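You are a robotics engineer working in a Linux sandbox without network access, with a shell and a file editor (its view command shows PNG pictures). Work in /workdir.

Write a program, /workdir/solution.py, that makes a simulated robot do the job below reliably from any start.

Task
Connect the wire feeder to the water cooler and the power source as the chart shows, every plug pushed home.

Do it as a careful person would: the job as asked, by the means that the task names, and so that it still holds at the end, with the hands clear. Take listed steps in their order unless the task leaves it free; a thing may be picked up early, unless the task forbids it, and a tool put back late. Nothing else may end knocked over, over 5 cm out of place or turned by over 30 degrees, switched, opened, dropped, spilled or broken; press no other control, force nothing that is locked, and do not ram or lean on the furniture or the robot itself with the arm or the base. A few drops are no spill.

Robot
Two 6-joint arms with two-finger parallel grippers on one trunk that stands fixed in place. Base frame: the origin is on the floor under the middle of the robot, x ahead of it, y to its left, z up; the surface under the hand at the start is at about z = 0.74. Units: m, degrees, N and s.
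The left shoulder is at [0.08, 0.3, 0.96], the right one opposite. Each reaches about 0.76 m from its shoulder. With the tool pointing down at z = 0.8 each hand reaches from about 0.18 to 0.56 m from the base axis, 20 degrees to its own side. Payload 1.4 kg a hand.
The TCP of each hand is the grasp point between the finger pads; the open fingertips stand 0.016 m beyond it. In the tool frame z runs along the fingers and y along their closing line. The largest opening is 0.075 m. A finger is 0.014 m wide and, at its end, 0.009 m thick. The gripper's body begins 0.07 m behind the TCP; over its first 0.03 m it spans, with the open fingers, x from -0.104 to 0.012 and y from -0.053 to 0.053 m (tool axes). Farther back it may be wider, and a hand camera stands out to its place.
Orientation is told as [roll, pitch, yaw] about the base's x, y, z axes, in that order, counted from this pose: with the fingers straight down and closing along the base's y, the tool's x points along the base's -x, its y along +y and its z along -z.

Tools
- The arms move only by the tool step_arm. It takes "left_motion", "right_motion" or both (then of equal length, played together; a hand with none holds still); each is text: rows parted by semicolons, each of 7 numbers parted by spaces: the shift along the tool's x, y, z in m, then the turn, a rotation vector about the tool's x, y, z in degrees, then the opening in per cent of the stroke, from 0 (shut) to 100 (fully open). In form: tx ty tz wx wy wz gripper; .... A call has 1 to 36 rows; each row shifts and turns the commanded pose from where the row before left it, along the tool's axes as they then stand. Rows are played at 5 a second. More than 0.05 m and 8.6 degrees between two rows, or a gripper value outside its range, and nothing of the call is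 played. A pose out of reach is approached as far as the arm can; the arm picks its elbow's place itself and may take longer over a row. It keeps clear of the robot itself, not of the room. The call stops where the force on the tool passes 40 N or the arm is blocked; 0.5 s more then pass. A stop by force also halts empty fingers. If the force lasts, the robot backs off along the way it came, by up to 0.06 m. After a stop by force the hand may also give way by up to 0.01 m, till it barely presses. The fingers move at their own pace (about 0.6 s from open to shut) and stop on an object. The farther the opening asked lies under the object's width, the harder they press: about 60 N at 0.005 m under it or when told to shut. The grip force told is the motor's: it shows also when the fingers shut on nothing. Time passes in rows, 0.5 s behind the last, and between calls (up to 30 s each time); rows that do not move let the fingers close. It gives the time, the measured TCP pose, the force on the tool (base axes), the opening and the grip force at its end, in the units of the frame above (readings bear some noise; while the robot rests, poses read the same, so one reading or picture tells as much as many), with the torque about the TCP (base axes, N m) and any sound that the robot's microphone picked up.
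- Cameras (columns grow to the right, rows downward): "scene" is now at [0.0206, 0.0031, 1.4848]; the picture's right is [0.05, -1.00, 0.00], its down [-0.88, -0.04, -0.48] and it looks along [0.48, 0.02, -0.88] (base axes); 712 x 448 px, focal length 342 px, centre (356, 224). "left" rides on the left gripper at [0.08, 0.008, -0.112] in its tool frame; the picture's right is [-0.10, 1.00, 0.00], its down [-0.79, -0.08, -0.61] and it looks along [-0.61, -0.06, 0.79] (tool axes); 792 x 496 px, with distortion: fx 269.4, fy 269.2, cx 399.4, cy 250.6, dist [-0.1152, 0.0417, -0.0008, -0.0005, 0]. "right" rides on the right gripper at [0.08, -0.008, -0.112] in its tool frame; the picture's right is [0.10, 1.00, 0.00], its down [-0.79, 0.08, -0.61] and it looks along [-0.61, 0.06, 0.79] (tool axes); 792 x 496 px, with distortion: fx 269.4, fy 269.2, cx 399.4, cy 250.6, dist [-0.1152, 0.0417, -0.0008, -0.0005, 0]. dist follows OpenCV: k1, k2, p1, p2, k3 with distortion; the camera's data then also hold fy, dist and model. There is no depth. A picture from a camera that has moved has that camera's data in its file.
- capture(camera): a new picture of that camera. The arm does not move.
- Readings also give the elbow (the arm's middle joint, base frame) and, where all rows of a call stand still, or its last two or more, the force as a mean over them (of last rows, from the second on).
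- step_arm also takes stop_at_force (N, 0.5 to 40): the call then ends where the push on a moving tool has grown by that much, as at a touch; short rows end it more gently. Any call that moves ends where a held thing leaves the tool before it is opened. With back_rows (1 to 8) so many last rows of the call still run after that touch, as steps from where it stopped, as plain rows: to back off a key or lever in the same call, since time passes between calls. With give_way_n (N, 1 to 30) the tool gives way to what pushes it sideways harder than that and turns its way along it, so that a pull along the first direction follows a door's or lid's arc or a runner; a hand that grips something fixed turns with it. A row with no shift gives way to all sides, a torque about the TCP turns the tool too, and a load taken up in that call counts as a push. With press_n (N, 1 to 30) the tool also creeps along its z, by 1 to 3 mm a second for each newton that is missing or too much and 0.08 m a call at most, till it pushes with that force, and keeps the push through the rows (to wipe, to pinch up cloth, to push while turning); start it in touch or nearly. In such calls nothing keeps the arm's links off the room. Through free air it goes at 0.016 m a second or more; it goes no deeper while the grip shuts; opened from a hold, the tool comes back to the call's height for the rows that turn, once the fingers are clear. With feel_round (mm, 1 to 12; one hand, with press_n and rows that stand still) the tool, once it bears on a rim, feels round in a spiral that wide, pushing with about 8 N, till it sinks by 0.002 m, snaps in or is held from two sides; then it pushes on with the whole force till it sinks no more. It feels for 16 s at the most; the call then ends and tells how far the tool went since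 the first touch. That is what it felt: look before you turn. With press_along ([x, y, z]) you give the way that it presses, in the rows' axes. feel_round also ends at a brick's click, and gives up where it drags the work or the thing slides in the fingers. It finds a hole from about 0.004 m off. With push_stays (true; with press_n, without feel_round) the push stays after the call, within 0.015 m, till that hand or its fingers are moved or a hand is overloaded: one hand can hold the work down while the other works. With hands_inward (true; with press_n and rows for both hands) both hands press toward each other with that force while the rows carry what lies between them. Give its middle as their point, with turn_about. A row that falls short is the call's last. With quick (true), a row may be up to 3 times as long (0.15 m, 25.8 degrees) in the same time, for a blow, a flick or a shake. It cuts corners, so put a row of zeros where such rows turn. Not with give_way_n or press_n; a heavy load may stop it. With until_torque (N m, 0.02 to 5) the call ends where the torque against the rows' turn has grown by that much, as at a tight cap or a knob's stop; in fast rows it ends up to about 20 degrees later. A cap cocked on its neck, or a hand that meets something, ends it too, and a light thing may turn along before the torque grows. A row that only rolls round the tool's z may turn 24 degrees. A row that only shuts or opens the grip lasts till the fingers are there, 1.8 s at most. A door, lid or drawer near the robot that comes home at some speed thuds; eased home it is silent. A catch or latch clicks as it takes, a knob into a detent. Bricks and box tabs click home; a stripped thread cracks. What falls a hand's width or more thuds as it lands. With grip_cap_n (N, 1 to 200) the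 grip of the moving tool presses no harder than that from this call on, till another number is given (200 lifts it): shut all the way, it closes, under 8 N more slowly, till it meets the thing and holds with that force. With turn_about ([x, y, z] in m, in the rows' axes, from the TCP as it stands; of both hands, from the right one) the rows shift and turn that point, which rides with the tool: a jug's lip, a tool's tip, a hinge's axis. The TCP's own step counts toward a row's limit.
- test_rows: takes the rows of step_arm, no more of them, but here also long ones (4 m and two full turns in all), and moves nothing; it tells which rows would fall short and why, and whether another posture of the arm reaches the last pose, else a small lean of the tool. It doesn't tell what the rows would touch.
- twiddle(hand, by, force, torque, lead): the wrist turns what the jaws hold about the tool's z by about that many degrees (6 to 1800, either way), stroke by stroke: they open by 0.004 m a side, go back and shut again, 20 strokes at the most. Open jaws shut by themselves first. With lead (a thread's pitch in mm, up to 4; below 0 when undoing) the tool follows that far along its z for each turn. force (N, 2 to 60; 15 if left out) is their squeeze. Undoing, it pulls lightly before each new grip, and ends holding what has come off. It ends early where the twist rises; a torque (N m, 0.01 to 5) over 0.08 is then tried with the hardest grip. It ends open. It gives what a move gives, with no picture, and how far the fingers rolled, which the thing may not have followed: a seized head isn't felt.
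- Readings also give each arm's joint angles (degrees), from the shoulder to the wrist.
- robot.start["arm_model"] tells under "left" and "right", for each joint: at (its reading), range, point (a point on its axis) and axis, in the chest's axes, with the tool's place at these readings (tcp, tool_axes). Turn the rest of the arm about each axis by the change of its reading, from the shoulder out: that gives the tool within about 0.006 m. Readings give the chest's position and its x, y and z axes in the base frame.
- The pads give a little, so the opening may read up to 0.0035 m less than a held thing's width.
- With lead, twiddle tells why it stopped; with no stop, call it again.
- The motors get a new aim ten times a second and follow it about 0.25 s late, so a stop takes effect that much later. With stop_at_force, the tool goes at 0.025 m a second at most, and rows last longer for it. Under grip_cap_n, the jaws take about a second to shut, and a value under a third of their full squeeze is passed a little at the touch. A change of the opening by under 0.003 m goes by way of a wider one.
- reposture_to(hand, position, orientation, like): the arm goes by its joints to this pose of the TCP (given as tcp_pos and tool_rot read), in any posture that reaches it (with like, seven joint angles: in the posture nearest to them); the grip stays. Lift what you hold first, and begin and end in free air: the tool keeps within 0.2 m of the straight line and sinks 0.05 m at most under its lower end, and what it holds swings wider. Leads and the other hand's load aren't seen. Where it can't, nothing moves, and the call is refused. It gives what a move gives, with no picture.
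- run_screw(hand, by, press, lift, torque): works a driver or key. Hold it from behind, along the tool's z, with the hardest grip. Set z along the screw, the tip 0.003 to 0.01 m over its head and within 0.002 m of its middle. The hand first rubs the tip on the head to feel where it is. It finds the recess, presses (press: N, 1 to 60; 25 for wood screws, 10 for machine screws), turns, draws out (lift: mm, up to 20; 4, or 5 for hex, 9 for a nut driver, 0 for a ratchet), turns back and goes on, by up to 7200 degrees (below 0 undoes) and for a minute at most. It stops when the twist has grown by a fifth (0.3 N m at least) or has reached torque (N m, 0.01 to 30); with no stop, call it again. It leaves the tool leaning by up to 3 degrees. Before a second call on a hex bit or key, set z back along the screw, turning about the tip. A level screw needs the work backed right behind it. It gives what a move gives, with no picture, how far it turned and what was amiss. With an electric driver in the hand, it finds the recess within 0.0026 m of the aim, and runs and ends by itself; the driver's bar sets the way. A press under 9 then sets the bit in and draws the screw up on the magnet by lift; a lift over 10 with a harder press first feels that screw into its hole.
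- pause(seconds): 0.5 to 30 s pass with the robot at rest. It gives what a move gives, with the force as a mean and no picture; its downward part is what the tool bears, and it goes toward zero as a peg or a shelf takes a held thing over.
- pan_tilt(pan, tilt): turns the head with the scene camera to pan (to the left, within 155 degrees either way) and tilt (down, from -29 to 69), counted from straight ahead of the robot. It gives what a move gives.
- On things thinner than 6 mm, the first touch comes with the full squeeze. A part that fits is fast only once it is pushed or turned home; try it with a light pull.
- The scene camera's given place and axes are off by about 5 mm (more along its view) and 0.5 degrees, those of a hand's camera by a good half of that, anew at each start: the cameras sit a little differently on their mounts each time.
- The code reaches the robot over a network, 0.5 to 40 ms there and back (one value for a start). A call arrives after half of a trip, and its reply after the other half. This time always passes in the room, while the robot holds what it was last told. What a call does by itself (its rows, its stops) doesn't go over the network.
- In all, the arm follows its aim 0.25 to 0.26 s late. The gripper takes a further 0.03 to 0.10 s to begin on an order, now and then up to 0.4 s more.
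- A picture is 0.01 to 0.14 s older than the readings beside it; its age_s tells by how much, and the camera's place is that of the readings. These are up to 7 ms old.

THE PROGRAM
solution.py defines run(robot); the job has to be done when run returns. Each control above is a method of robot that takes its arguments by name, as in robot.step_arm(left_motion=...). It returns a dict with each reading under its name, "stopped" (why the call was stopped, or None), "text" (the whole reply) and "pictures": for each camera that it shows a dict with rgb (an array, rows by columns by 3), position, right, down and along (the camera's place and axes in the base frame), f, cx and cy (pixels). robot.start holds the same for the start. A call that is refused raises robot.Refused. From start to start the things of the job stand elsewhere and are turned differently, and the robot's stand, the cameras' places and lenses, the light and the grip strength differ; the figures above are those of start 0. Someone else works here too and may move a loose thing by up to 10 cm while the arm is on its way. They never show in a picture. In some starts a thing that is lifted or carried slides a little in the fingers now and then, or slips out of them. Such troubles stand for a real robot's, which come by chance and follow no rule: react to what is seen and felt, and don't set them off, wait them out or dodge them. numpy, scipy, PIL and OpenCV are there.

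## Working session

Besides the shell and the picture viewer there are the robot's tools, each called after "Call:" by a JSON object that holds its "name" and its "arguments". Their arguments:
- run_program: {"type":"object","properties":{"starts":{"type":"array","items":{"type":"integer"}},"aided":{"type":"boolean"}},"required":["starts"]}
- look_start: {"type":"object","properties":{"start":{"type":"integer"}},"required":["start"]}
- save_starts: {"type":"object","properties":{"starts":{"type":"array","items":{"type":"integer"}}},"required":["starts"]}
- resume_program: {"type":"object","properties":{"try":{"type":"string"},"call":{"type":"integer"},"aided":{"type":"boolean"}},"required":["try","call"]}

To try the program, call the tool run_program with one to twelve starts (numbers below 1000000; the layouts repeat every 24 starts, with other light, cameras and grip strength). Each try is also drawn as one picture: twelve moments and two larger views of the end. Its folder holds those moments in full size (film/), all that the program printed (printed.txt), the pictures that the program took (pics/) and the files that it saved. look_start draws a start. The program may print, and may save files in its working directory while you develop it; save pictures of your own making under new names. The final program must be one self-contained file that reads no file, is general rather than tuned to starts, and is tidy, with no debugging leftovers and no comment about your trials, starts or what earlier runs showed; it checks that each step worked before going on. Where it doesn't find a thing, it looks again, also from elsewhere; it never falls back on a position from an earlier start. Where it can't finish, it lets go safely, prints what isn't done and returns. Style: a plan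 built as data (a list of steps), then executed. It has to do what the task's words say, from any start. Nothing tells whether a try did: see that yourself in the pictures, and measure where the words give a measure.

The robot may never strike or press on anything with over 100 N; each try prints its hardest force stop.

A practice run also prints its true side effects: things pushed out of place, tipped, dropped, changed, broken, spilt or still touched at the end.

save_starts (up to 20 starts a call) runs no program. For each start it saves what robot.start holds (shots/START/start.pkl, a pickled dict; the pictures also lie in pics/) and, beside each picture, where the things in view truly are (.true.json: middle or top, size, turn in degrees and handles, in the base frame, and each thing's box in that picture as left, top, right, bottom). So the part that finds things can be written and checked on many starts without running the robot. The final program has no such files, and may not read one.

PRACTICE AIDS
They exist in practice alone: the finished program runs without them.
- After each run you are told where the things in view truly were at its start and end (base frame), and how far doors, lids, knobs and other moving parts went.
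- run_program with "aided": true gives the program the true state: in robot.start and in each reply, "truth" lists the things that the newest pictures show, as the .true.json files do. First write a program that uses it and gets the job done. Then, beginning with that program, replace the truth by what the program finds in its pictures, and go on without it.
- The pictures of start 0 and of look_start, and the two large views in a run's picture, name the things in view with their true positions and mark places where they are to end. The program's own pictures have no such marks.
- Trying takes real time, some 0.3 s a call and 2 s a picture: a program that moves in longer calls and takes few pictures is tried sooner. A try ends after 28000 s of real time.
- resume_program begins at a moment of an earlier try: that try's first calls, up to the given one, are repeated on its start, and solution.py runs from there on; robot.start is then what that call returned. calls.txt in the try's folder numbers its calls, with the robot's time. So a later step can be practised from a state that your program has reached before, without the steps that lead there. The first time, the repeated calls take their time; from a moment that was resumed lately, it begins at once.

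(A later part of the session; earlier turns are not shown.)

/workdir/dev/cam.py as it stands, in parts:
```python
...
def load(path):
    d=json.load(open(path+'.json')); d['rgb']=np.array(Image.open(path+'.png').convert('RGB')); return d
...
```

```bash
cd /workdir; cat dev/xl.py dev/grid.py; cat solution.py; cut -c1-260 runs/011_start1/printed.txt | head -80; ls runs/011_start1/pics
```

```text
"""experiment helpers"""
import numpy as np, pickle, time, os, sys
from scipy.spatial.transform import Rotation as Rot
R0=np.diag([-1.,1,-1])
def rpy(r): return Rot.from_euler('xyz',r,degrees=True).as_matrix()@R0
def torpy(R): return Rot.from_matrix(R@R0).as_euler('xyz',degrees=True)
def txt(rs): return ';'.join(' '.join(f'{v:.5f}' for v in r) for r in rs)
def rows(p0,Ra,p1,R1,g,step=0.03,ang=7):
    rv=Rot.from_matrix(Ra.T@R1).as_rotvec()
    n=int(max(1,np.ceil(np.linalg.norm(p1-p0)/step),np.ceil(np.degrees(np.linalg.norm(rv))/ang)))
    out=[];R=Ra
    for i in range(n):
        d=R.T@(p1-p0)/n
        out.append([*d,*np.degrees(rv/n),g]); R=R@Rot.from_rotvec(rv/n).as_matrix()
    return out
class X:
    def __init__(s,robot):
        s.robot=robot; s.r=robot.start; s.LOG=[]; s.n=0
        s.cmd={h:s.pose(h) for h in('left','right')}
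        s.g={h:min(100,s.r[h+'_opening']/0.075*100) if s.r[h+'_grasp_force']<5 else 0 for h in('left','right')}
    def pose(s,h): return np.array(s.r[h+'_tcp_pos']),rpy(s.r[h+'_tool_rot'])
    def show(s,h,tag=''):
        r=s.r
        print(f"[{s.n}] {tag} t={r['time_s']} {h} p={r[h+'_tcp_pos']} rot={r[h+'_tool_rot']} err={np.round((s.pose(h)[0]-s.cmd[h][0])*1000,1)} F={r[h+'_contact_force']} T={r[h+'_ft_torque']} open={r[h+'_opening']} gf={r[h+'_grasp_force']} stop={r['stopped']}")
        for l in r['text'].split('\n'):
            if not l.startswith(('left_','right_','time_s','chest','head','truth','left joints','right joints')): print('     |',l[:300])
    def call(s,name,**kw):
        r=getattr(s.robot,name)(**kw); s.n+=1
        s.LOG.append((s.n,name,kw,{k:v for k,v in r.items() if k!='pictures'}))
        if 'left_tcp_pos' in r: s.r=r
        return r
    def mv(s,h,p,R=None,g=None,step=0.03,ang=7,hold=0,tag='',**kw):
        p0,Ra=s.cmd[h]; R=Ra if R is None else R; p=p0 if p is None else np.array(p,float)
        if g is not None: s.g[h]=g
        rs=rows(p0,Ra,p,R,s.g[h],step,ang)+[[0]*6+[s.g[h]]]*hold
        for i in range(0,len(rs),36):
            s.call('step_arm',**{h+'_motion':txt(rs[i:i+36])},**kw)
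            if s.r['stopped']: break
        s.cmd[h]=(p,R); s.show(h,tag)
        if s.r['stopped'] or 'press_n' in kw: s.cmd[h]=s.pose(h)
    def cap(s,*cams):
        for c in cams:
            r=s.call('capture',camera=c); print(f'[{s.n}] capture',c)
        return r
    def truth(s,r,name):
        for t in r.get('truth',[]):
            if name in t['name'] and 'size' in t: print('   T',t['name'],t['centre'],t['yaw'],t['tilt'])
    def done(s): pickle.dump(s.LOG,open('log.pkl','wb'))
import trk
BOX1=dict(cooler=np.array([0.49,0.25,0]),feeder=np.array([0.506,-0.013,0.017]),power=np.array([0.49,-0.29,0.01]))
def fix(x,h,boxes=BOX1):
    r=x.cap(h); c=r['pictures'][h]; o=trk.locate(c,boxes)
    dR=o['R']@trk.Rc(c).T; p,R=x.pose(h)
    pt=o['t']+dR@(p-np.array(c['position']))
    print('   fix',o['n'],'dR',np.round(np.degrees(Rot.from_matrix(dR).as_rotvec()),1),'true tcp',np.round(pt,4),np.round(torpy(dR@R),1),'dp',np.round((pt-p)*1e3,1))
    x.E=(dR,pt-p); x.last=r
    return pt,dR@R
def tmv(x,h,p,R,**kw):
    dR,dp=x.E; x.mv(h,np.array(p)-dp,dR.T@R,**kw)
import sys,glob,os
from PIL import Image, ImageDraw
# usage: grid.py run out cols scale names...
run=sys.argv[1]; out=sys.argv[2]; cols=int(sys.argv[3]); sc=float(sys.argv[4]); names=sys.argv[5:]
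d=glob.glob(f'/workdir/runs/{run}*')[0]+'/pics/'
crop=os.environ.get('CROP')
ims=[]
for n in names:
    f=sorted(glob.glob(d+f'{n}*.png'))[0]
    im=Image.open(f).convert('RGB')
    if 'scene' not in f: im=im.rotate(180)
    if crop: im=im.crop(tuple(int(v) for v in crop.split(',')))
    im=im.resize((int(im.width*sc),int(im.height*sc)),Image.BICUBIC)
    ImageDraw.Draw(im).text((3,3),os.path.basename(f),fill=(255,255,0))
    ims.append(im)
W=max(i.width for i in ims);H=max(i.height for i in ims)
g=Image.new('RGB',(W*cols,H*((len(ims)+cols-1)//cols)))
for i,im in enumerate(ims): g.paste(im,(W*(i%cols),H*(i//cols)))
g.save('/workdir/dev/'+out)
import sys; sys.path.insert(0,'/workdir/dev')
from xl import *
def run(robot):
    x=X(robot); h='left'
    # plugs from above
    x.mv(h,[0.36,0.22,0.80],rpy([0,15,0])); x.cap(h)
    x.mv(h,[0.29,0.24,0.80],rpy([0,15,0])); x.cap(h)
    x.mv(h,[0.40,0.14,0.80],rpy([0,10,0])); x.cap(h)
    x.mv(h,[0.38,0.10,0.84],rpy([0,-30,0]),g=24)
    x.mv('right',[0.36,-0.28,0.86],rpy([0,-20,35]))
    x.mv('right',[0.36,-0.22,0.86],rpy([0,-40,75]))
    x.mv(h,[0.40,0.0,0.86],rpy([0,-42,0]),hold=1); x.cap('right'); fix(x,h); x.cap('scene')
    x.mv('right',[0.28,-0.22,0.88],rpy([0,-40,80])); x.cap('right')
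    x.mv('right',[0.36,-0.28,0.86],rpy([0,-20,35]))
    for pitch,z in((-32,0.785),(-39,0.785),(-44,0.785),(-49,0.785),(-55,0.80),(-39,0.85),(-32,0.85)):
        x.mv(h,[0.42,0.02,z],rpy([0,pitch,0]),hold=1)
        x.mv(h,[0.50,0.02,z],step=0.003,stop_at_force=7)
        fix(x,h); x.cmd[h]=x.pose(h)
        x.mv(h,x.cmd[h][0]-[0.025,0,0])
    x.done()
[1]  t=1.6 left p=[0.3417, 0.2451, 0.8302] rot=[0.2, 11.2, 0.1] err=[-18.3  25.1  30.2] F=[2.3, 0.1, 1.1] T=[0.03, 0.05, 0.04] open=0.0751 gf=0.1 stop=stopped in row 5 (left hand): the arm was blocked (forearm on something outside); the commanded pose is now t
     | the left forearm leant on something, up to 16 N
     | stops so far: 1
     | stopped in row 5 (left hand): the arm was blocked (forearm on something outside); the commanded pose is now the measured one
[2] capture left
[3]  t=2.7 left p=[0.2917, 0.2394, 0.7975] rot=[0.2, 14.6, 0.0] err=[ 1.7 -0.6 -2.5] F=[2.8, -0.5, -0.3] T=[0.03, 0.06, -0.02] open=0.0751 gf=0.1 stop=None
     | the left forearm leant on something, up to 12 N
     | stops so far: 1
[4] capture left
[5]  t=3.8 left p=[0.3175, 0.2165, 0.7999] rot=[0.1, 14.0, -0.1] err=[-82.5  76.5  -0.1] F=[3.4, -1.2, -1.5] T=[0.02, 0.01, 0.03] open=0.0751 gf=0.0 stop=stopped in row 3 (left hand): the arm was blocked (forearm on something outside); the commanded pose is no
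     | the left forearm leant on something, up to 20 N
     | stops so far: 2
     | stopped in row 3 (left hand): the arm was blocked (forearm on something outside); the commanded pose is now the measured one
[6] capture left
[7]  t=5.8 left p=[0.3793, 0.0997, 0.8401] rot=[-0.4, -29.8, 0.0] err=[-0.7 -0.3  0.1] F=[1.8, -2.2, -1.0] T=[-0.02, 0.07, -0.02] open=0.0179 gf=0.1 stop=None
     | stops so far: 2
[8]  t=7.5 right p=[0.3594, -0.2806, 0.8589] rot=[0.0, -19.7, 34.6] err=[-0.6 -0.6 -1.1] F=[2.2, 0.6, -0.1] T=[-0.04, 0.07, -0.01] open=0.075 gf=0.0 stop=None
     | stops so far: 2
[9]  t=9.3 right p=[0.3597, -0.2209, 0.8599] rot=[-0.1, -39.7, 74.9] err=[-0.3 -0.9 -0.1] F=[-2.1, 0.9, 0.0] T=[-0.01, 0.01, 0.0] open=0.075 gf=0.1 stop=None
     | stops so far: 2
[10]  t=10.8 left p=[0.399, -0.0011, 0.8605] rot=[-0.5, -41.9, 0.0] err=[-1.  -1.1  0.5] F=[-1.6, 2.7, -0.4] T=[-0.04, 0.01, -0.02] open=0.0179 gf=0.0 stop=None
     | stops so far: 2
[11] capture right
[12] capture left
   fix 346 dR [ 0.5 -3.3 -0.7] true tcp [ 0.3899 -0.0058  0.8673] [  0.3 -45.2  -1.3] dp [-9.1 -4.7  6.8]
[13] capture scene
[14]  t=13.8 right p=[0.2802, -0.221, 0.8803] rot=[-0.5, -39.7, 80.0] err=[ 0.2 -1.   0.3] F=[1.4, -0.9, -0.3] T=[0.0, -0.01, 0.0] open=0.075 gf=0.0 stop=None
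     | stops so far: 2
[15] capture right
[16]  t=16.0 right p=[0.3599, -0.28, 0.8604] rot=[0.1, -19.9, 34.9] err=[-0.1  0.   0.4] F=[-3.2, 0.5, -0.3] T=[0.06, -0.02, 0.02] open=0.075 gf=0.1 stop=None
     | stops so far: 2
[17]  t=17.3 left p=[0.4198, 0.0205, 0.7857] rot=[0.2, -32.2, 0.1] err=[-0.2  0.5  0.7] F=[0.7, -0.5, 0.3] T=[0.04, 0.0, 0.04] open=0.0179 gf=0.0 stop=None
     | stops so far: 2
[18]  t=20.8 left p=[0.458, 0.0209, 0.7848] rot=[0.4, -32.0, -0.1] err=[-42.    0.9  -0.2] F=[0.7, -0.8, 0.0] T=[0.02, 0.04, 0.04] open=0.0179 gf=0.1 stop=stopped in row 15 (left hand): the force on the tool changed by as much as was asked; the commanded pose 
     | stops so far: 2
     | stopped in row 15 (left hand): the force on the tool changed by as much as was asked; the commanded pose now lies on the row's line, as far along as the tool got
[19] capture left
   fix 134 dR [ 1.1 -3.3 -1.9] true tcp [0.4478 0.0169 0.7898] [  1.8 -35.2  -2.8] dp [-10.2  -4.    5. ]
[20]  t=22.9 left p=[0.434, 0.0202, 0.7835] rot=[0.2, -31.9, -0.3] err=[ 1.  -0.7 -1.3] F=[2.6, -3.3, -1.7] T=[0.05, 0.04, 0.02] open=0.0179 gf=0.0 stop=None
     | stops so far: 2
[21]  t=24.0 left p=[0.4208, 0.0186, 0.7841] rot=[-0.1, -38.9, 0.0] err=[ 0.8 -1.4 -0.9] F=[1.2, -0.4, -1.0] T=[0.02, -0.01, -0.02] open=0.0179 gf=0.1 stop=None
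     | stops so far: 2
[22]  t=28.3 left p=[0.4712, 0.0191, 0.7856] rot=[0.1, -39.1, 0.3] err=[-28.8  -0.9   0.6] F=[-0.7, -1.5, 0.5] T=[0.06, 0.0, 0.03] open=0.0179 gf=0.1 stop=stopped in row 19 (left hand): the force on the tool changed by as much as was asked; the commanded pose 
     | stops so far: 2
     | stopped in row 19 (left hand): the force on the tool changed by as much as was asked; the commanded pose now lies on the row's line, as far along as the tool got
[23] capture left
   fix 127 dR [ 1.3 -3.5 -1.6] true tcp [0.4603 0.0142 0.7912] [  1.9 -42.6  -2.4] dp [-10.9  -4.9   5.6]
[24]  t=30.5 left p=[0.4469, 0.0194, 0.7833] rot=[-0.5, -38.9, -0.1] err=[ 0.7  0.3 -2.3] F=[3.2, -2.9, -1.2] T=[0.0, 0.05, -0.05] open=0.0179 gf=0.1 stop=None
     | stops so far: 2
[25]  t=31.4 left p=[0.4209, 0.0189, 0.7837] rot=[-0.6, -43.8, -0.3] err=[ 0.9 -1.1 -1.3] F=[1.4, -1.5, -1.1] T=[-0.01, 0.01, 0.01] open=0.0179 gf=0.1 stop=None
     | stops so far: 2
[26]  t=36.4 left p=[0.4799, 0.0197, 0.7834] rot=[-0.4, -44.0, 0.0] err=[-20.1  -0.3  -1.6] F=[-0.1, -0.4, 0.7] T=[0.04, 0.0, 0.01] open=0.0179 gf=0.0 stop=stopped in row 22 (left hand): the force on the tool changed by as much as was asked; the commanded pose
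     | stops so far: 2
     | stopped in row 22 (left hand): the force on the tool changed by as much as was asked; the commanded pose now lies on the row's line, as far along as the tool got
[27] capture left
   fix 109 dR [ 1.  -3.  -1.9] true tcp [0.4762 0.0143 0.7915] [  1.2 -47.   -3. ] dp [-3.7 -5.4  8.1]
[28]  t=38.2 left p=[0.4556, 0.0194, 0.7816] rot=[-0.6, -43.8, -0.2] err=[ 0.7 -0.3 -1.8] F=[2.0, -2.1, -0.6] T=[0.04, 0.06, 0.0] open=0.0179 gf=0.1 stop=None
     | stops so far: 2
[29]  t=39.3 left p=[0.4208, 0.0199, 0.7841] rot=[0.3, -48.7, -0.6] err=[ 0.8 -0.1 -0.9] F=[0.9, -0.7, -1.7] T=[0.01, 0.01, -0.04] open=0.0179 gf=0.0 stop=None
     | stops so far: 2
[30]  t=44.9 left p=[0.4871, 0.0214, 0.7843] rot=[0.4, -48.7, -0.4] err=[-12.9   1.4  -0.7] F=[0.7, -1.3, -0.7] T=[0.03, 0.01, 0.03] open=0.0179 gf=0.1 stop=stopped in row 25 (left hand): the force on the tool changed by as much as was asked; the commanded pos
     | stops so far: 2
     | stopped in row 25 (left hand): the force on the tool changed by as much as was asked; the commanded pose now lies on the row's line, as far along as the tool got
[31] capture left
   fix 105 dR [ 1.7 -3.5 -1.2] true tcp [0.4744 0.0168 0.7892] [  3.3 -52.1  -3.8] dp [-12.7  -4.6   4.9]
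[32]  t=46.7 left p=[0.4629, 0.0206, 0.7832] rot=[0.2, -48.8, -0.4] err=[ 0.8 -0.8 -1.1] F=[2.6, -1.9, -2.7] T=[0.03, 0.01, -0.03] open=0.0179 gf=0.1 stop=None
     | stops so far: 2
[33]  t=47.8 left p=[0.4201, 0.0193, 0.7986] rot=[-0.5, -55.0, 0.2] err=[ 0.1 -0.7 -1.4] F=[1.3, -0.7, -1.2] T=[-0.04, 0.01, 0.0] open=0.0179 gf=0.0 stop=None
     | stops so far: 2
[34]  t=53.5 left p=[0.4913, 0.0199, 0.8003] rot=[-0.2, -55.0, 0.2] err=[-8.7 -0.1  0.3] F=[-0.5, -0.4, -0.6] T=[0.04, 0.01, 0.0] open=0.0179 gf=0.0 stop=stopped in row 26 (left hand): the force on the tool changed by as much as was asked; the commanded pose n
     | stops so far: 2
     | stopped in row 26 (left hand): the force on the tool changed by as much as was asked; the commanded pose now lies on the row's line, as far along as the tool got
[35] capture left
   fix 115 dR [ 1.7 -3.5 -1.1] true tcp [0.4784 0.0163 0.8061] [  3.  -58.4  -3.7] dp [-12.9  -3.6   5.8]
[36]  t=55.4 left p=[0.4661, 0.0199, 0.7987] rot=[-0.3, -55.0, 0.0] err=[-0.2  0.  -1.6] F=[2.5, -2.2, -1.1] T=[0.03, 0.06, -0.02] open=0.0179 gf=0.1 stop=None
     | stops so far: 2
[37]  t=56.7 left p=[0.4211, 0.0214, 0.8474] rot=[0.1, -39.5, -0.5] err=[ 1.1  1.4 -2.6] F=[2.8, -2.8, -1.0] T=[0.05, 0.0, 0.0] open=0.0179 gf=0.1 stop=None
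     | stops so far: 2
[38]  t=61.3 left p=[0.4739, 0.0205, 0.8495] rot=[0.1, -39.3, -0.2] err=[-26.1   0.5  -0.5] F=[0.1, -1.3, 0.3] T=[0.02, 0.0, 0.0] open=0.0179 gf=0.0 stop=stopped in row 20 (left hand): the force on the tool changed by as much as was asked; the commanded pose n
     | stops so far: 2
000_left.json
000_left.png
000_right.json
000_right.png
000_scene.json
000_scene.png
002_left.json
002_left.png
004_left.json
004_left.png
006_left.json
006_left.png
013_right.json
013_right.png
014_left.json
014_left.png
015_scene.json
015_scene.png
017_right.json
017_right.png
022_left.json
022_left.png
027_left.json
027_left.png
032_left.json
032_left.png
037_left.json
037_left.png
042_left.json
042_left.png
047_left.json
047_left.png
052_left.json
052_left.png
```

```bash
cd /workdir; python3 dev/grid.py 011 g.png 2 1 002 004 013 017 015; ls shots/1 shots/1/pics
```

```text
shots/1:
pics
start.pkl

shots/1/pics:
000_left.json
000_left.png
000_left.true.json
000_right.json
000_right.png
000_right.true.json
000_scene.json
000_scene.png
000_scene.true.json
```

View /workdir/dev/g.png

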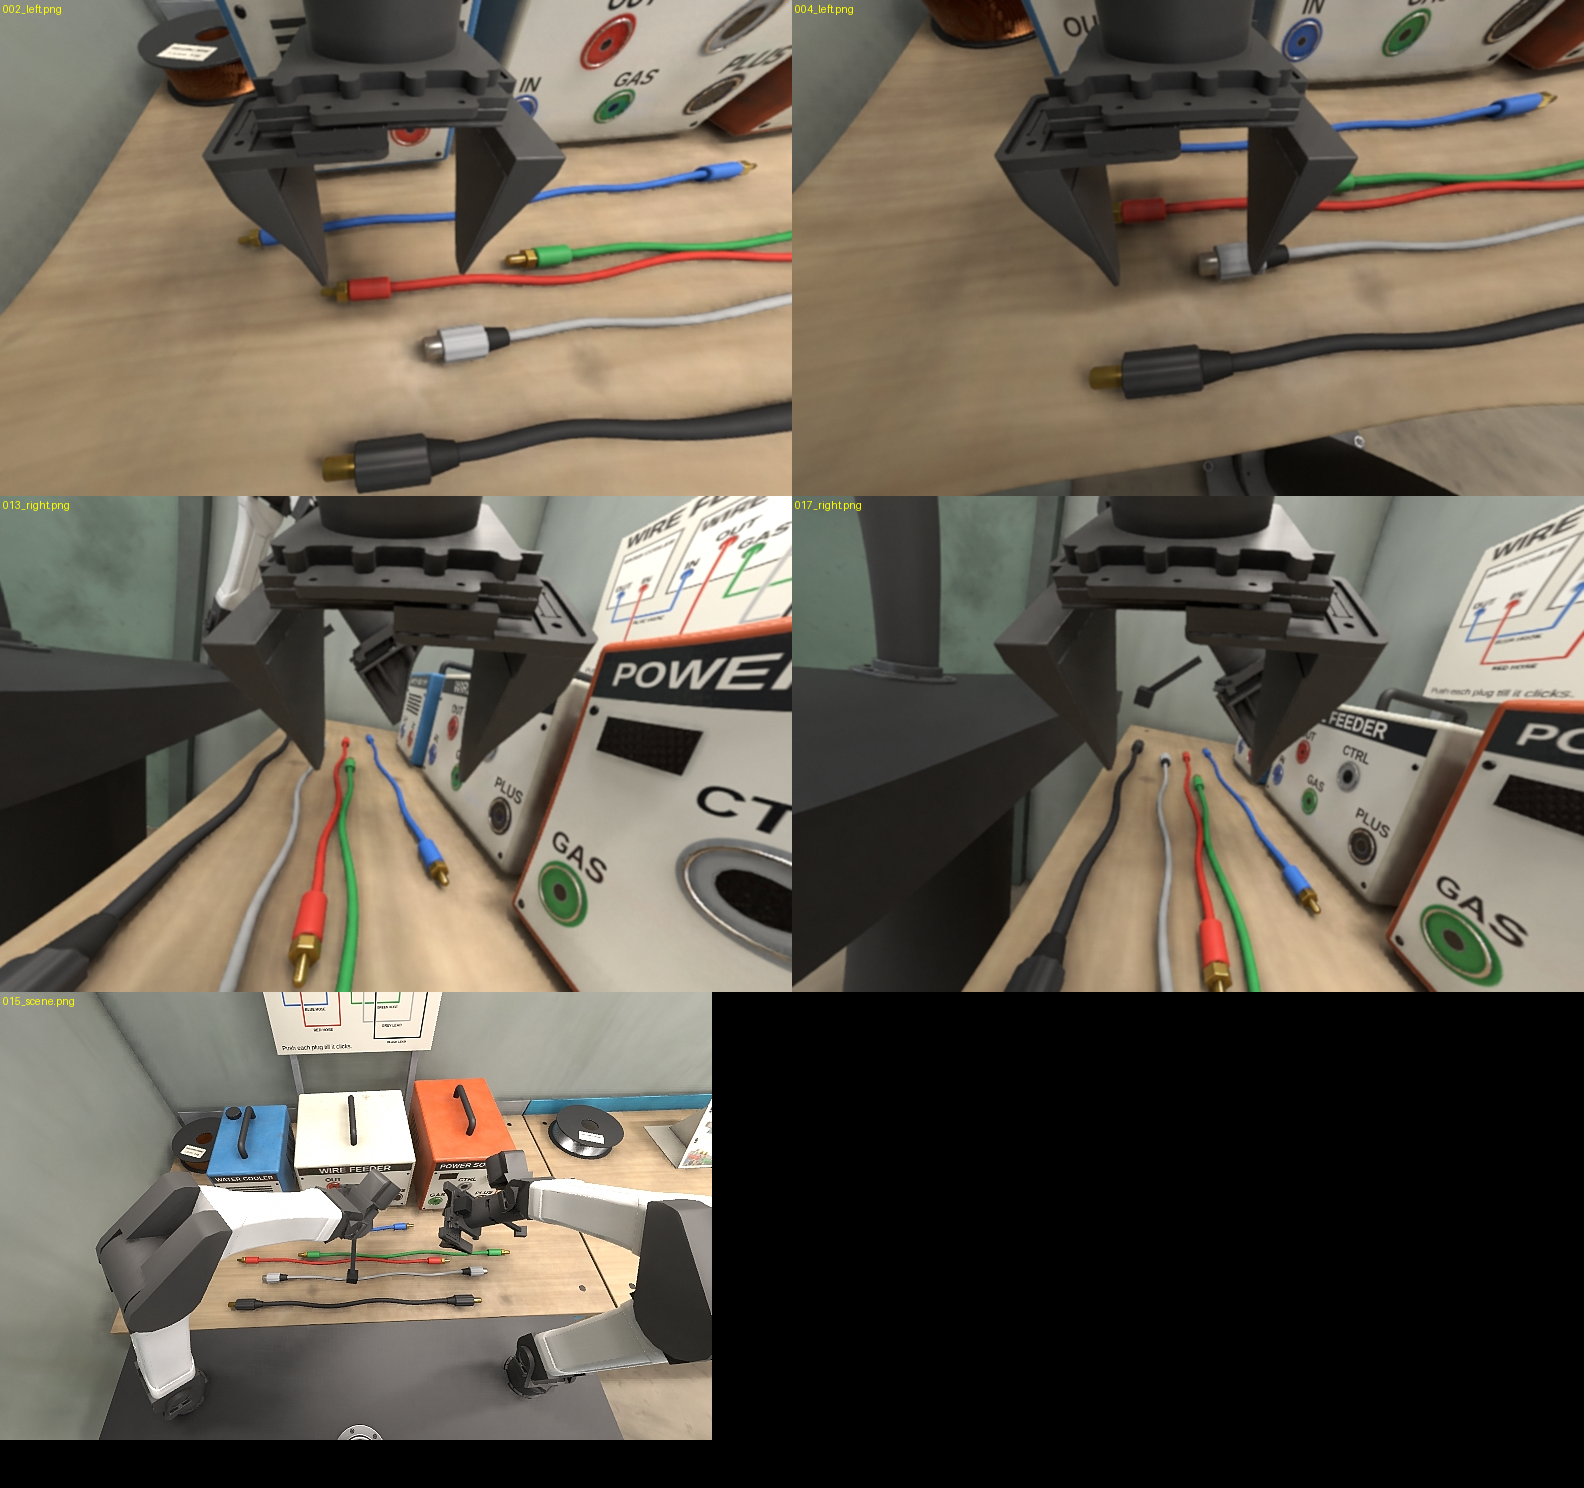

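View /workdir/dev/grid0.png

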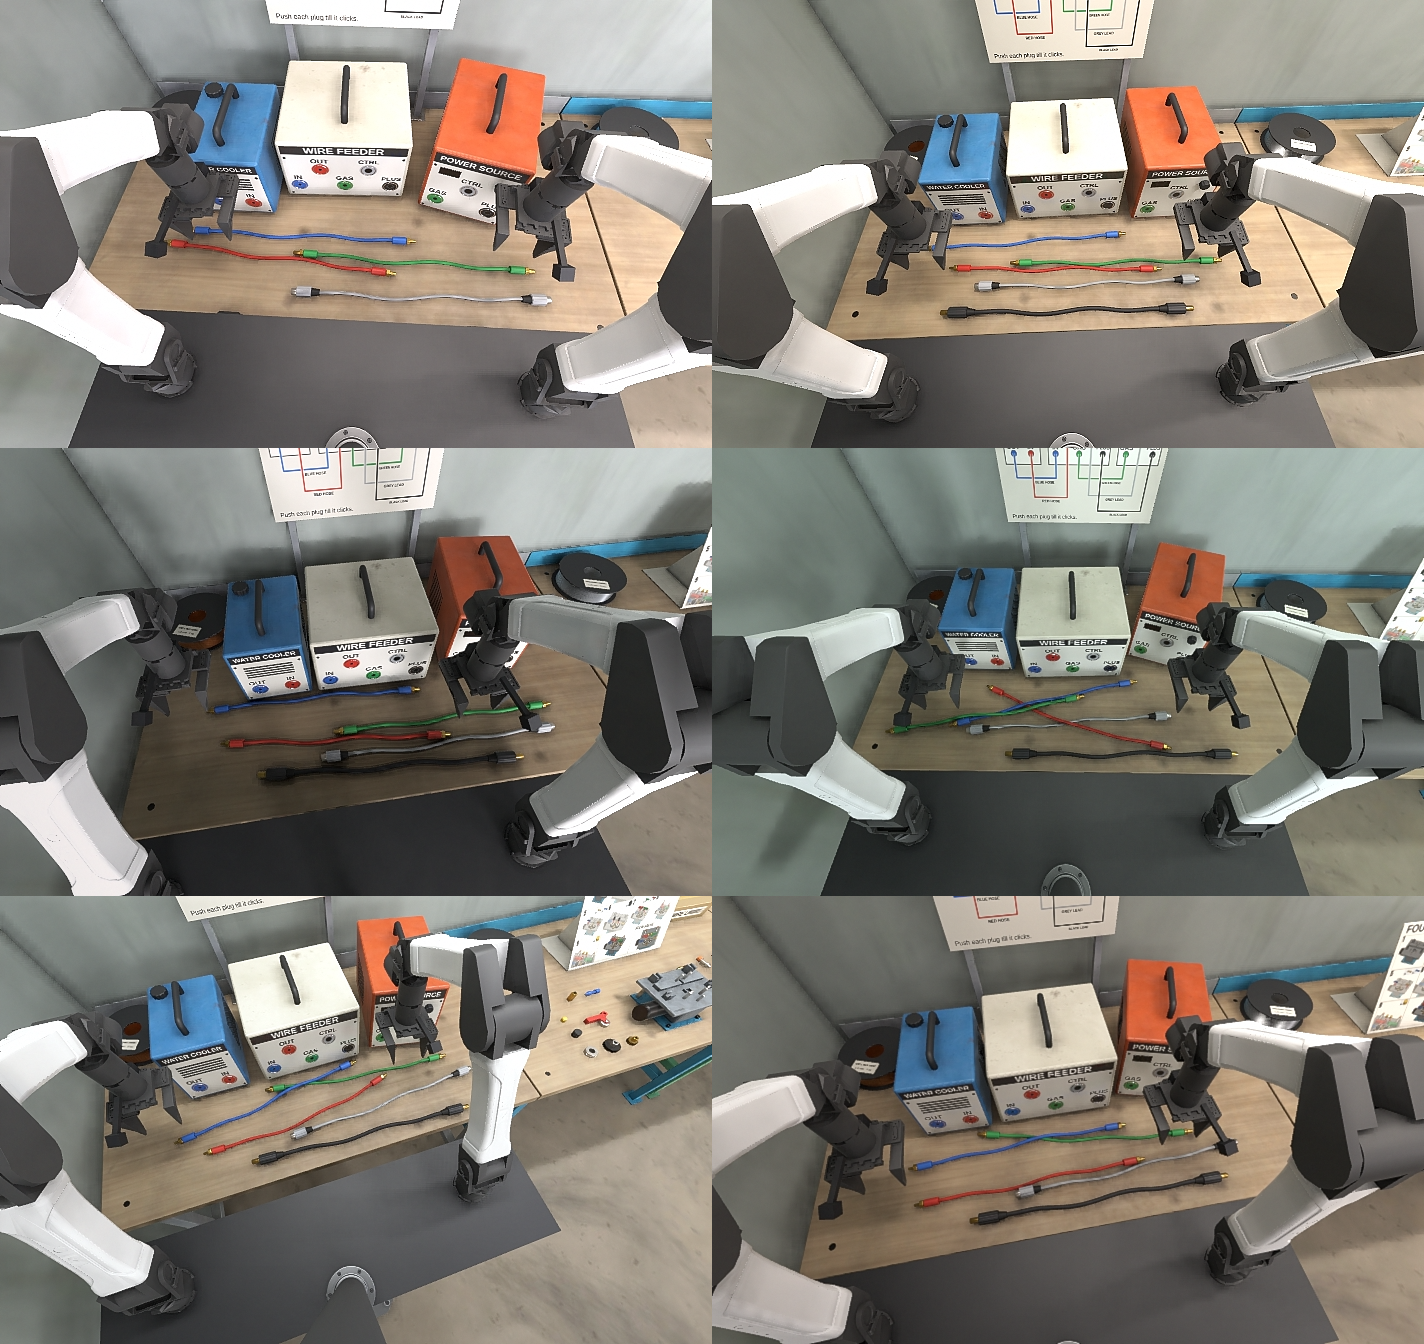

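View /workdir/dev/grid1.png

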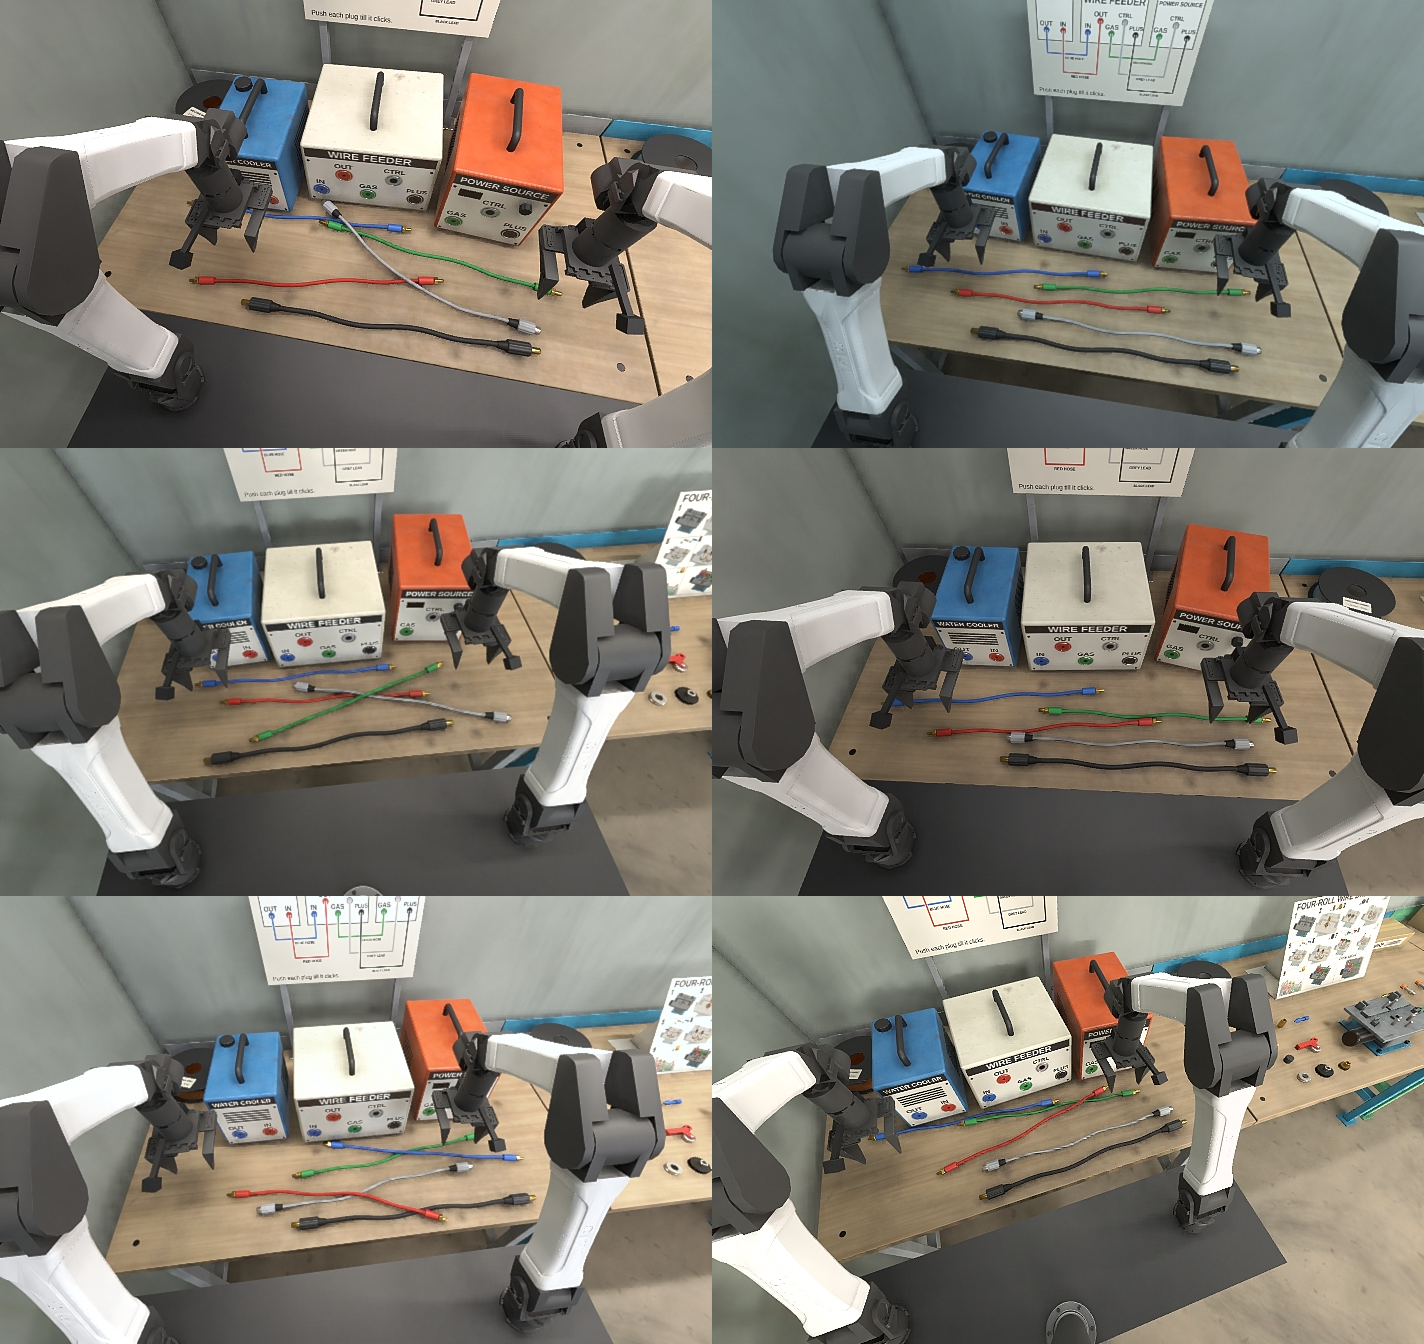

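View /workdir/dev/grid2.png

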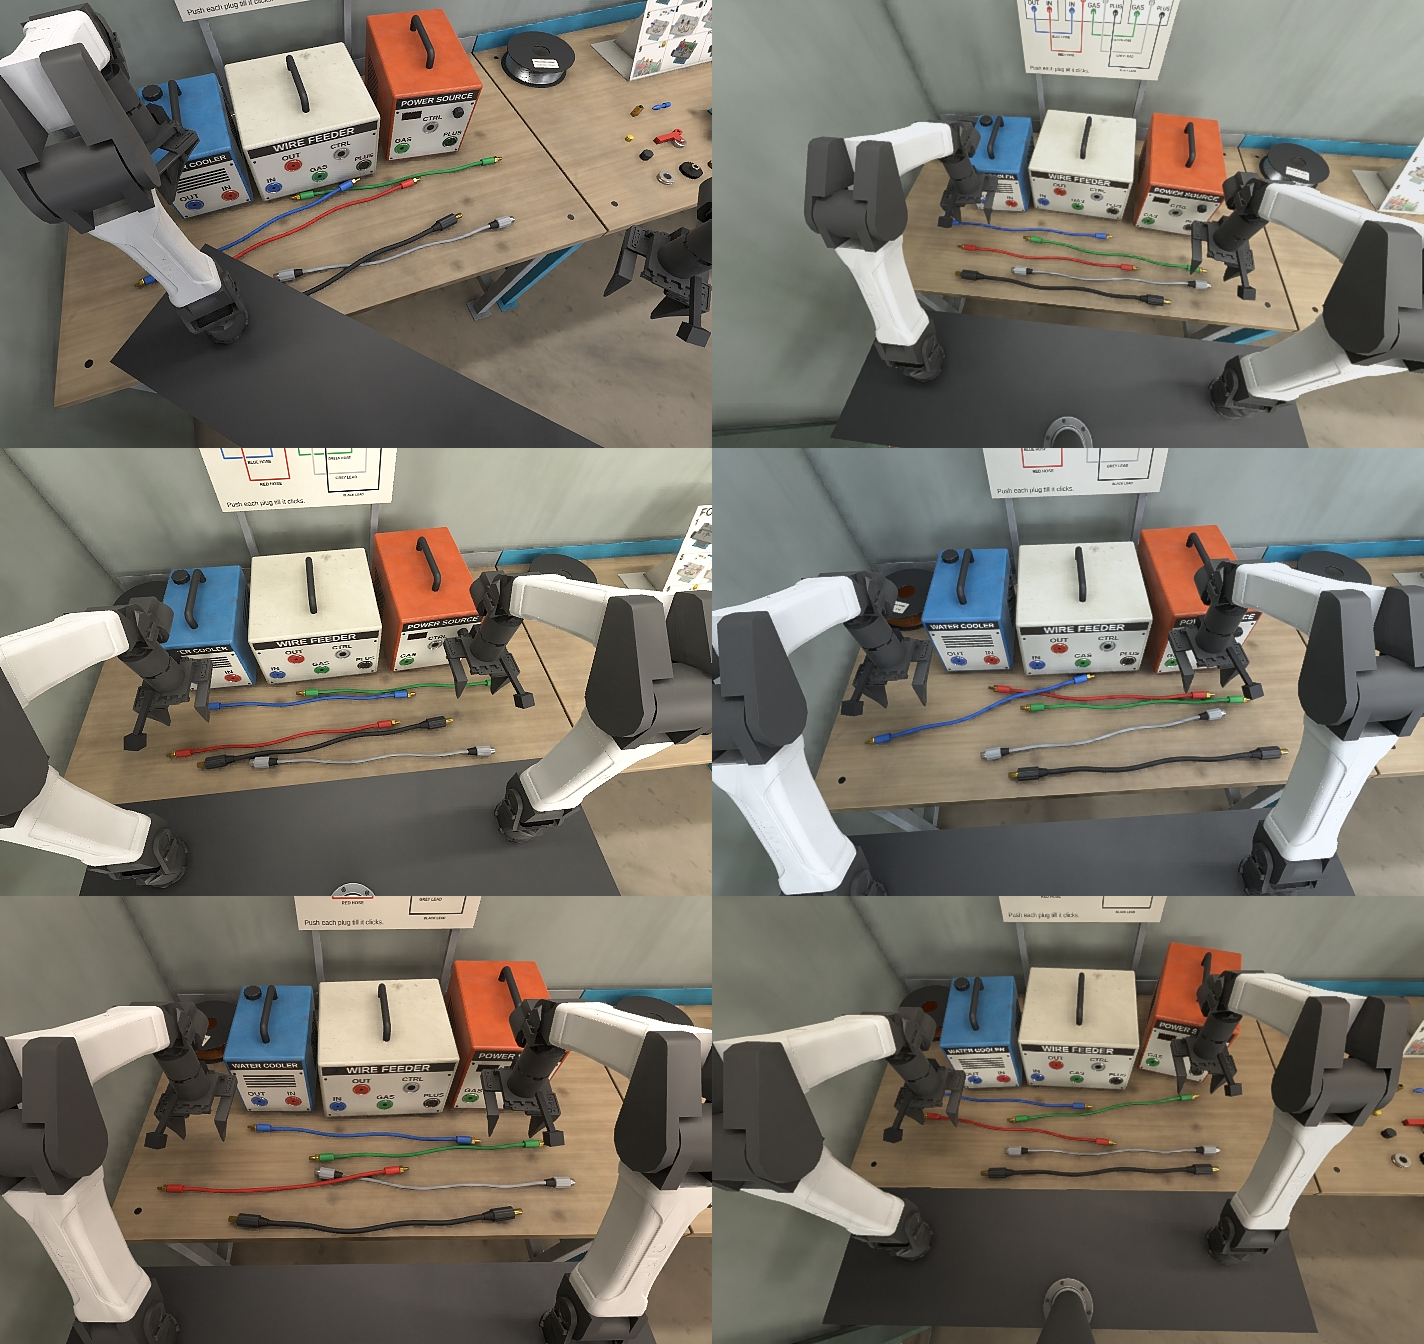

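View /workdir/dev/grid3.png

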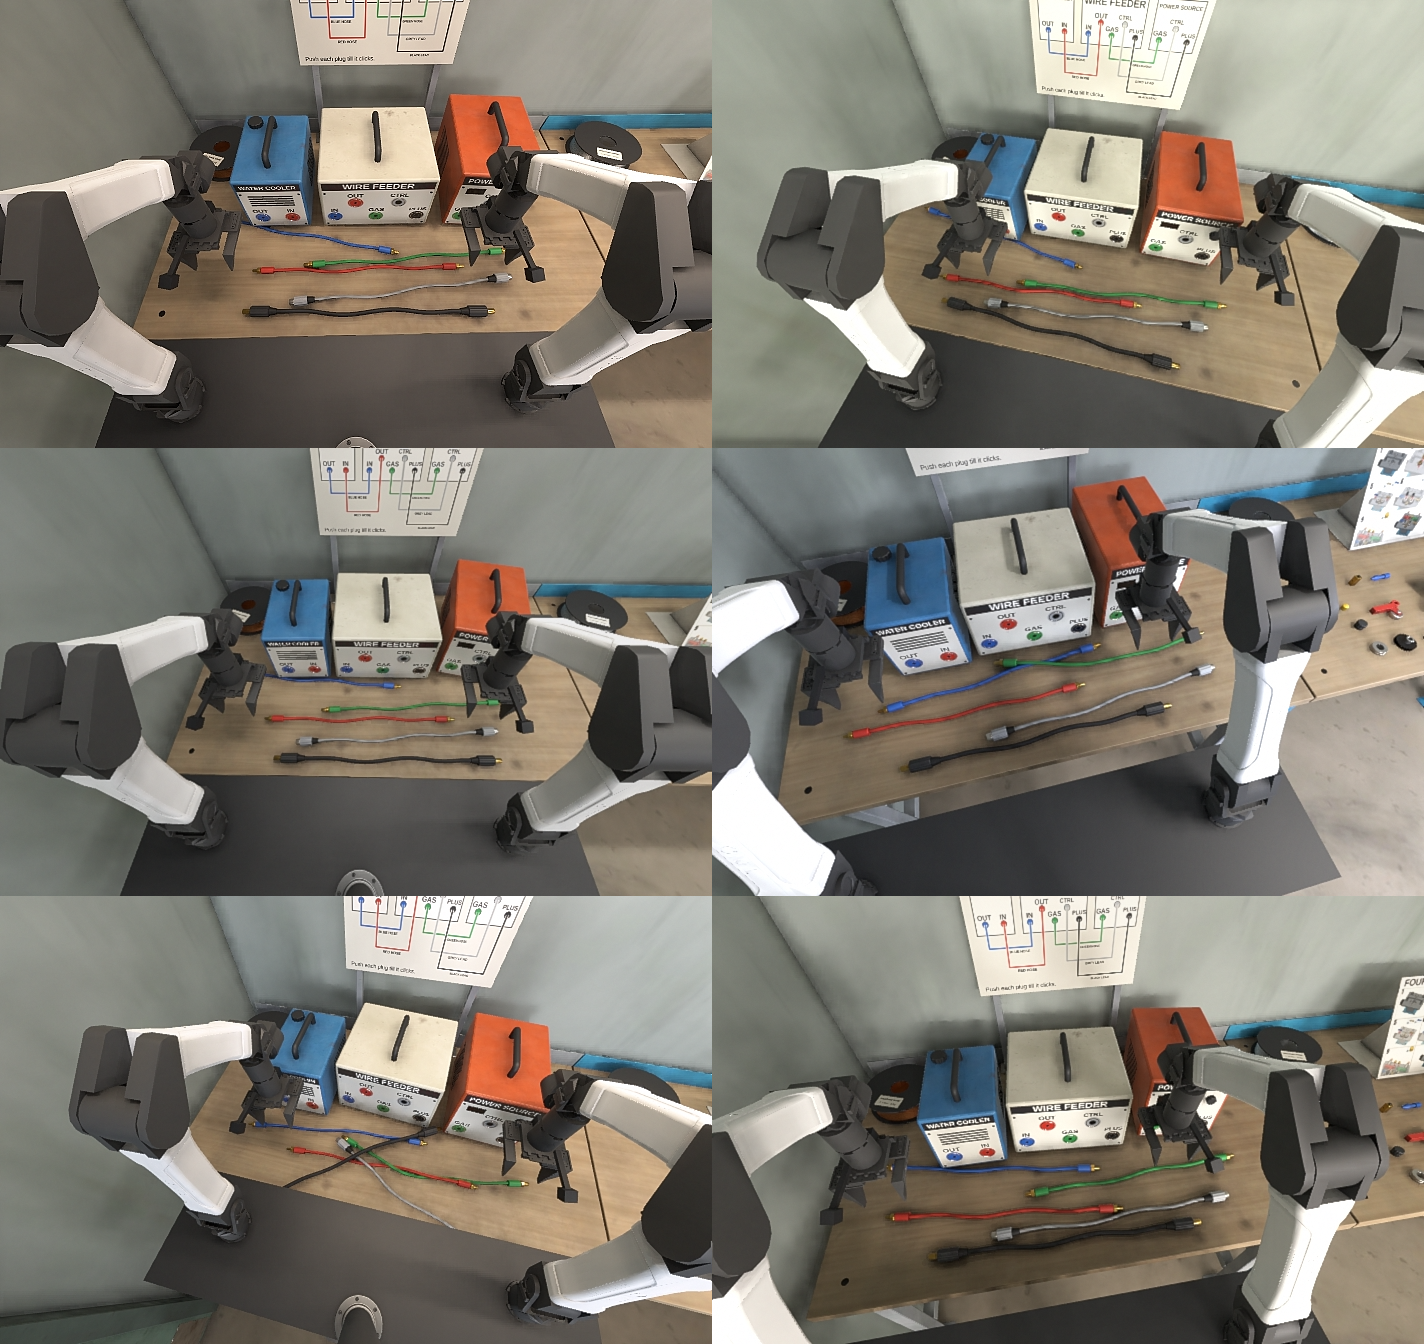

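```bash
cd /workdir; cat shots/1/pics/000_scene.true.json | python3 -c "
import json,sys
d=json.load(sys.stdin)
print(type(d))
for t in (d if isinstance(d,list) else d.get('things',d)): print(json.dumps(t)[:330])
"; cat shots/1/pics/000_left.json; python3 -c "
import pickle; s=pickle.load(open('shots/1/start.pkl','rb')); print(s.keys()); print(s['arm_model']['left']); print(s['pictures']['left'].keys())"
```

```text
<class 'dict'>
{"name": "blue hose", "centre": [0.431, 0.104, 0.746], "corners": [[0.44, -0.118, 0.749], [0.44, -0.118, 0.749], [0.421, 0.326, 0.749], [0.421, 0.326, 0.749]], "top_z": 0.749, "box": [234, 233, 394, 249]}
{"name": "blue plug", "centre": [0.42, 0.352, 0.749], "size": [0.018, 0.018, 0.056], "yaw": -179.0, "tilt": 90, "foot_top_z": [0.74, 0.758], "box": [217, 245, 223, 251]}
{"name": "blue plug", "centre": [0.441, -0.144, 0.749], "size": [0.018, 0.018, 0.056], "yaw": 178.0, "tilt": 90, "foot_top_z": [0.74, 0.758], "box": [393, 231, 414, 238]}
{"name": "red hose", "centre": [0.346, 0.027, 0.746], "corners": [[0.335, -0.195, 0.749], [0.356, 0.248, 0.749], [0.356, 0.248, 0.749], [0.335, -0.195, 0.749]], "top_z": 0.749, "box": [258, 266, 428, 273]}
{"name": "red plug", "centre": [0.358, 0.274, 0.749], "size": [0.018, 0.018, 0.056], "yaw": 175.0, "tilt": 90, "foot_top_z": [0.74, 0.758], "box": [237, 265, 259, 272]}
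{"name": "red plug", "centre": [0.334, -0.221, 0.749], "size": [0.018, 0.018, 0.056], "yaw": 176.0, "tilt": 90, "foot_top_z": [0.74, 0.758], "box": [427, 265, 450, 272]}
{"name": "green hose", "centre": [0.359, -0.133, 0.746], "corners": [[0.352, -0.355, 0.749], [0.352, -0.355, 0.749], [0.365, 0.089, 0.749], [0.365, 0.089, 0.749]], "top_z": 0.749, "box": [320, 258, 488, 266]}
{"name": "green plug", "centre": [0.366, 0.115, 0.749], "size": [0.018, 0.018, 0.057], "yaw": 8.0, "tilt": 90, "foot_top_z": [0.74, 0.758], "box": [298, 259, 320, 266]}
{"name": "green plug", "centre": [0.351, -0.382, 0.749], "size": [0.018, 0.018, 0.057], "yaw": 178.0, "tilt": 90, "foot_top_z": [0.74, 0.758], "box": [487, 257, 510, 264]}
{"name": "grey lead", "centre": [0.301, -0.054, 0.746], "corners": [[0.301, -0.276, 0.752], [0.301, -0.276, 0.752], [0.305, 0.168, 0.752], [0.305, 0.168, 0.752]], "top_z": 0.752, "box": [287, 278, 463, 289]}
{"name": "grey plug", "centre": [0.305, 0.197, 0.752], "size": [0.024, 0.024, 0.062], "yaw": 180.0, "tilt": 90, "foot_top_z": [0.738, 0.766], "box": [262, 281, 288, 291]}
{"name": "grey plug", "centre": [0.301, -0.305, 0.752], "size": [0.024, 0.024, 0.062], "yaw": 0.0, "tilt": 90, "foot_top_z": [0.738, 0.766], "box": [461, 274, 488, 284]}
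{"name": "black lead", "centre": [0.235, 0.0, 0.748], "corners": [[0.23, -0.222, 0.753], [0.23, -0.222, 0.753], [0.24, 0.222, 0.753], [0.24, 0.222, 0.753]], "top_z": 0.753, "box": [262, 306, 447, 317]}
{"name": "black plug", "centre": [0.241, 0.26, 0.753], "size": [0.026, 0.026, 0.082], "yaw": -2.0, "tilt": 90, "foot_top_z": [0.74, 0.766], "box": [228, 306, 264, 318]}
{"name": "black plug", "centre": [0.229, -0.261, 0.753], "size": [0.026, 0.026, 0.082], "yaw": 179.0, "tilt": 90, "foot_top_z": [0.74, 0.766], "box": [447, 302, 482, 314]}
{"name": "water cooler", "centre": [0.61, 0.25, 0.861], "size": [0.17, 0.24, 0.243], "yaw": -90.0, "tilt": 0, "foot_top_z": [0.74, 0.983], "handles": [[0.61, 0.25, 0.972]], "box": [206, 113, 296, 225]}
{"position": [0.2265, 0.3076, 0.9999], "right": [0.1004, 0.995, 0.0032], "down": [0.7914, -0.0818, 0.6059], "along": [0.603, -0.0582, -0.7956], "f": 269.4, "cx": 399.4, "cy": 250.6, "fy": 269.2, "dist": [-0.1152, 0.0417, -0.0008, -0.0005, 0], "model": "radial", "age_s": 0.022}dict_keys(['stopped', 'text', 'time_s', 'left_tcp_pos', 'left_tool_rot', 'left_contact_force', 'left_ft_torque', 'left_opening', 'left_grasp_force', 'left_joint angles', 'left_elbow', 'right_tcp_pos', 'right_tool_rot', 'right_contact_force', 'right_ft_torque', 'right_opening', 'right_grasp_force', 'right_joint angles', 'right_elbow', 'chest position', 'chest axes', 'head pan, tilt', 'pictures', 'arm_model'])
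{'at': [0.04, 8.28, 0.0, 117.61, 54.56, 90.22, -0.05], 'range': [[-148.0, 173.0], [-88.0, 118.0], [0.0, 0.0], [2.0, 175.0], [-88.0, 88.0], [2.0, 178.0], [-118.0, 118.0]], 'point': [[0.06, 0.3, -0.0409], [0.08, 0.3, 0.0], [0.08, 0.3, 0.0], [0.118, 0.2999, 0.2612], [0.3517, 0.2998, 0.1662], [0.3906, 0.2998, 0.0919], [0.3508, 0.2999, 0.0569]], 'axis': [[0.0, 0.0, -1.0], [0.0007, 1.0, 0.0], [0.0, 0.0, 0.0], [0.0007, 1.0, 0.0], [0.0007, 1.0, 0.0], [1.0, -0.0007, -0.008], [0.008, -0.0038, 1.0]], 'slides': [False, False, False, False, False, False, False], 'tcp': [0.3058, 0.3005, -0.0737], 'tool_axes': [[-1.0, 0.0015, 0.008], [0.0015, 1.0, 0.0038], [-0.008, 0.0038, -1.0]]}
dict_keys(['position', 'right', 'down', 'along', 'f', 'cx', 'cy', 'fy', 'dist', 'model', 'age_s', 'rgb'])
```

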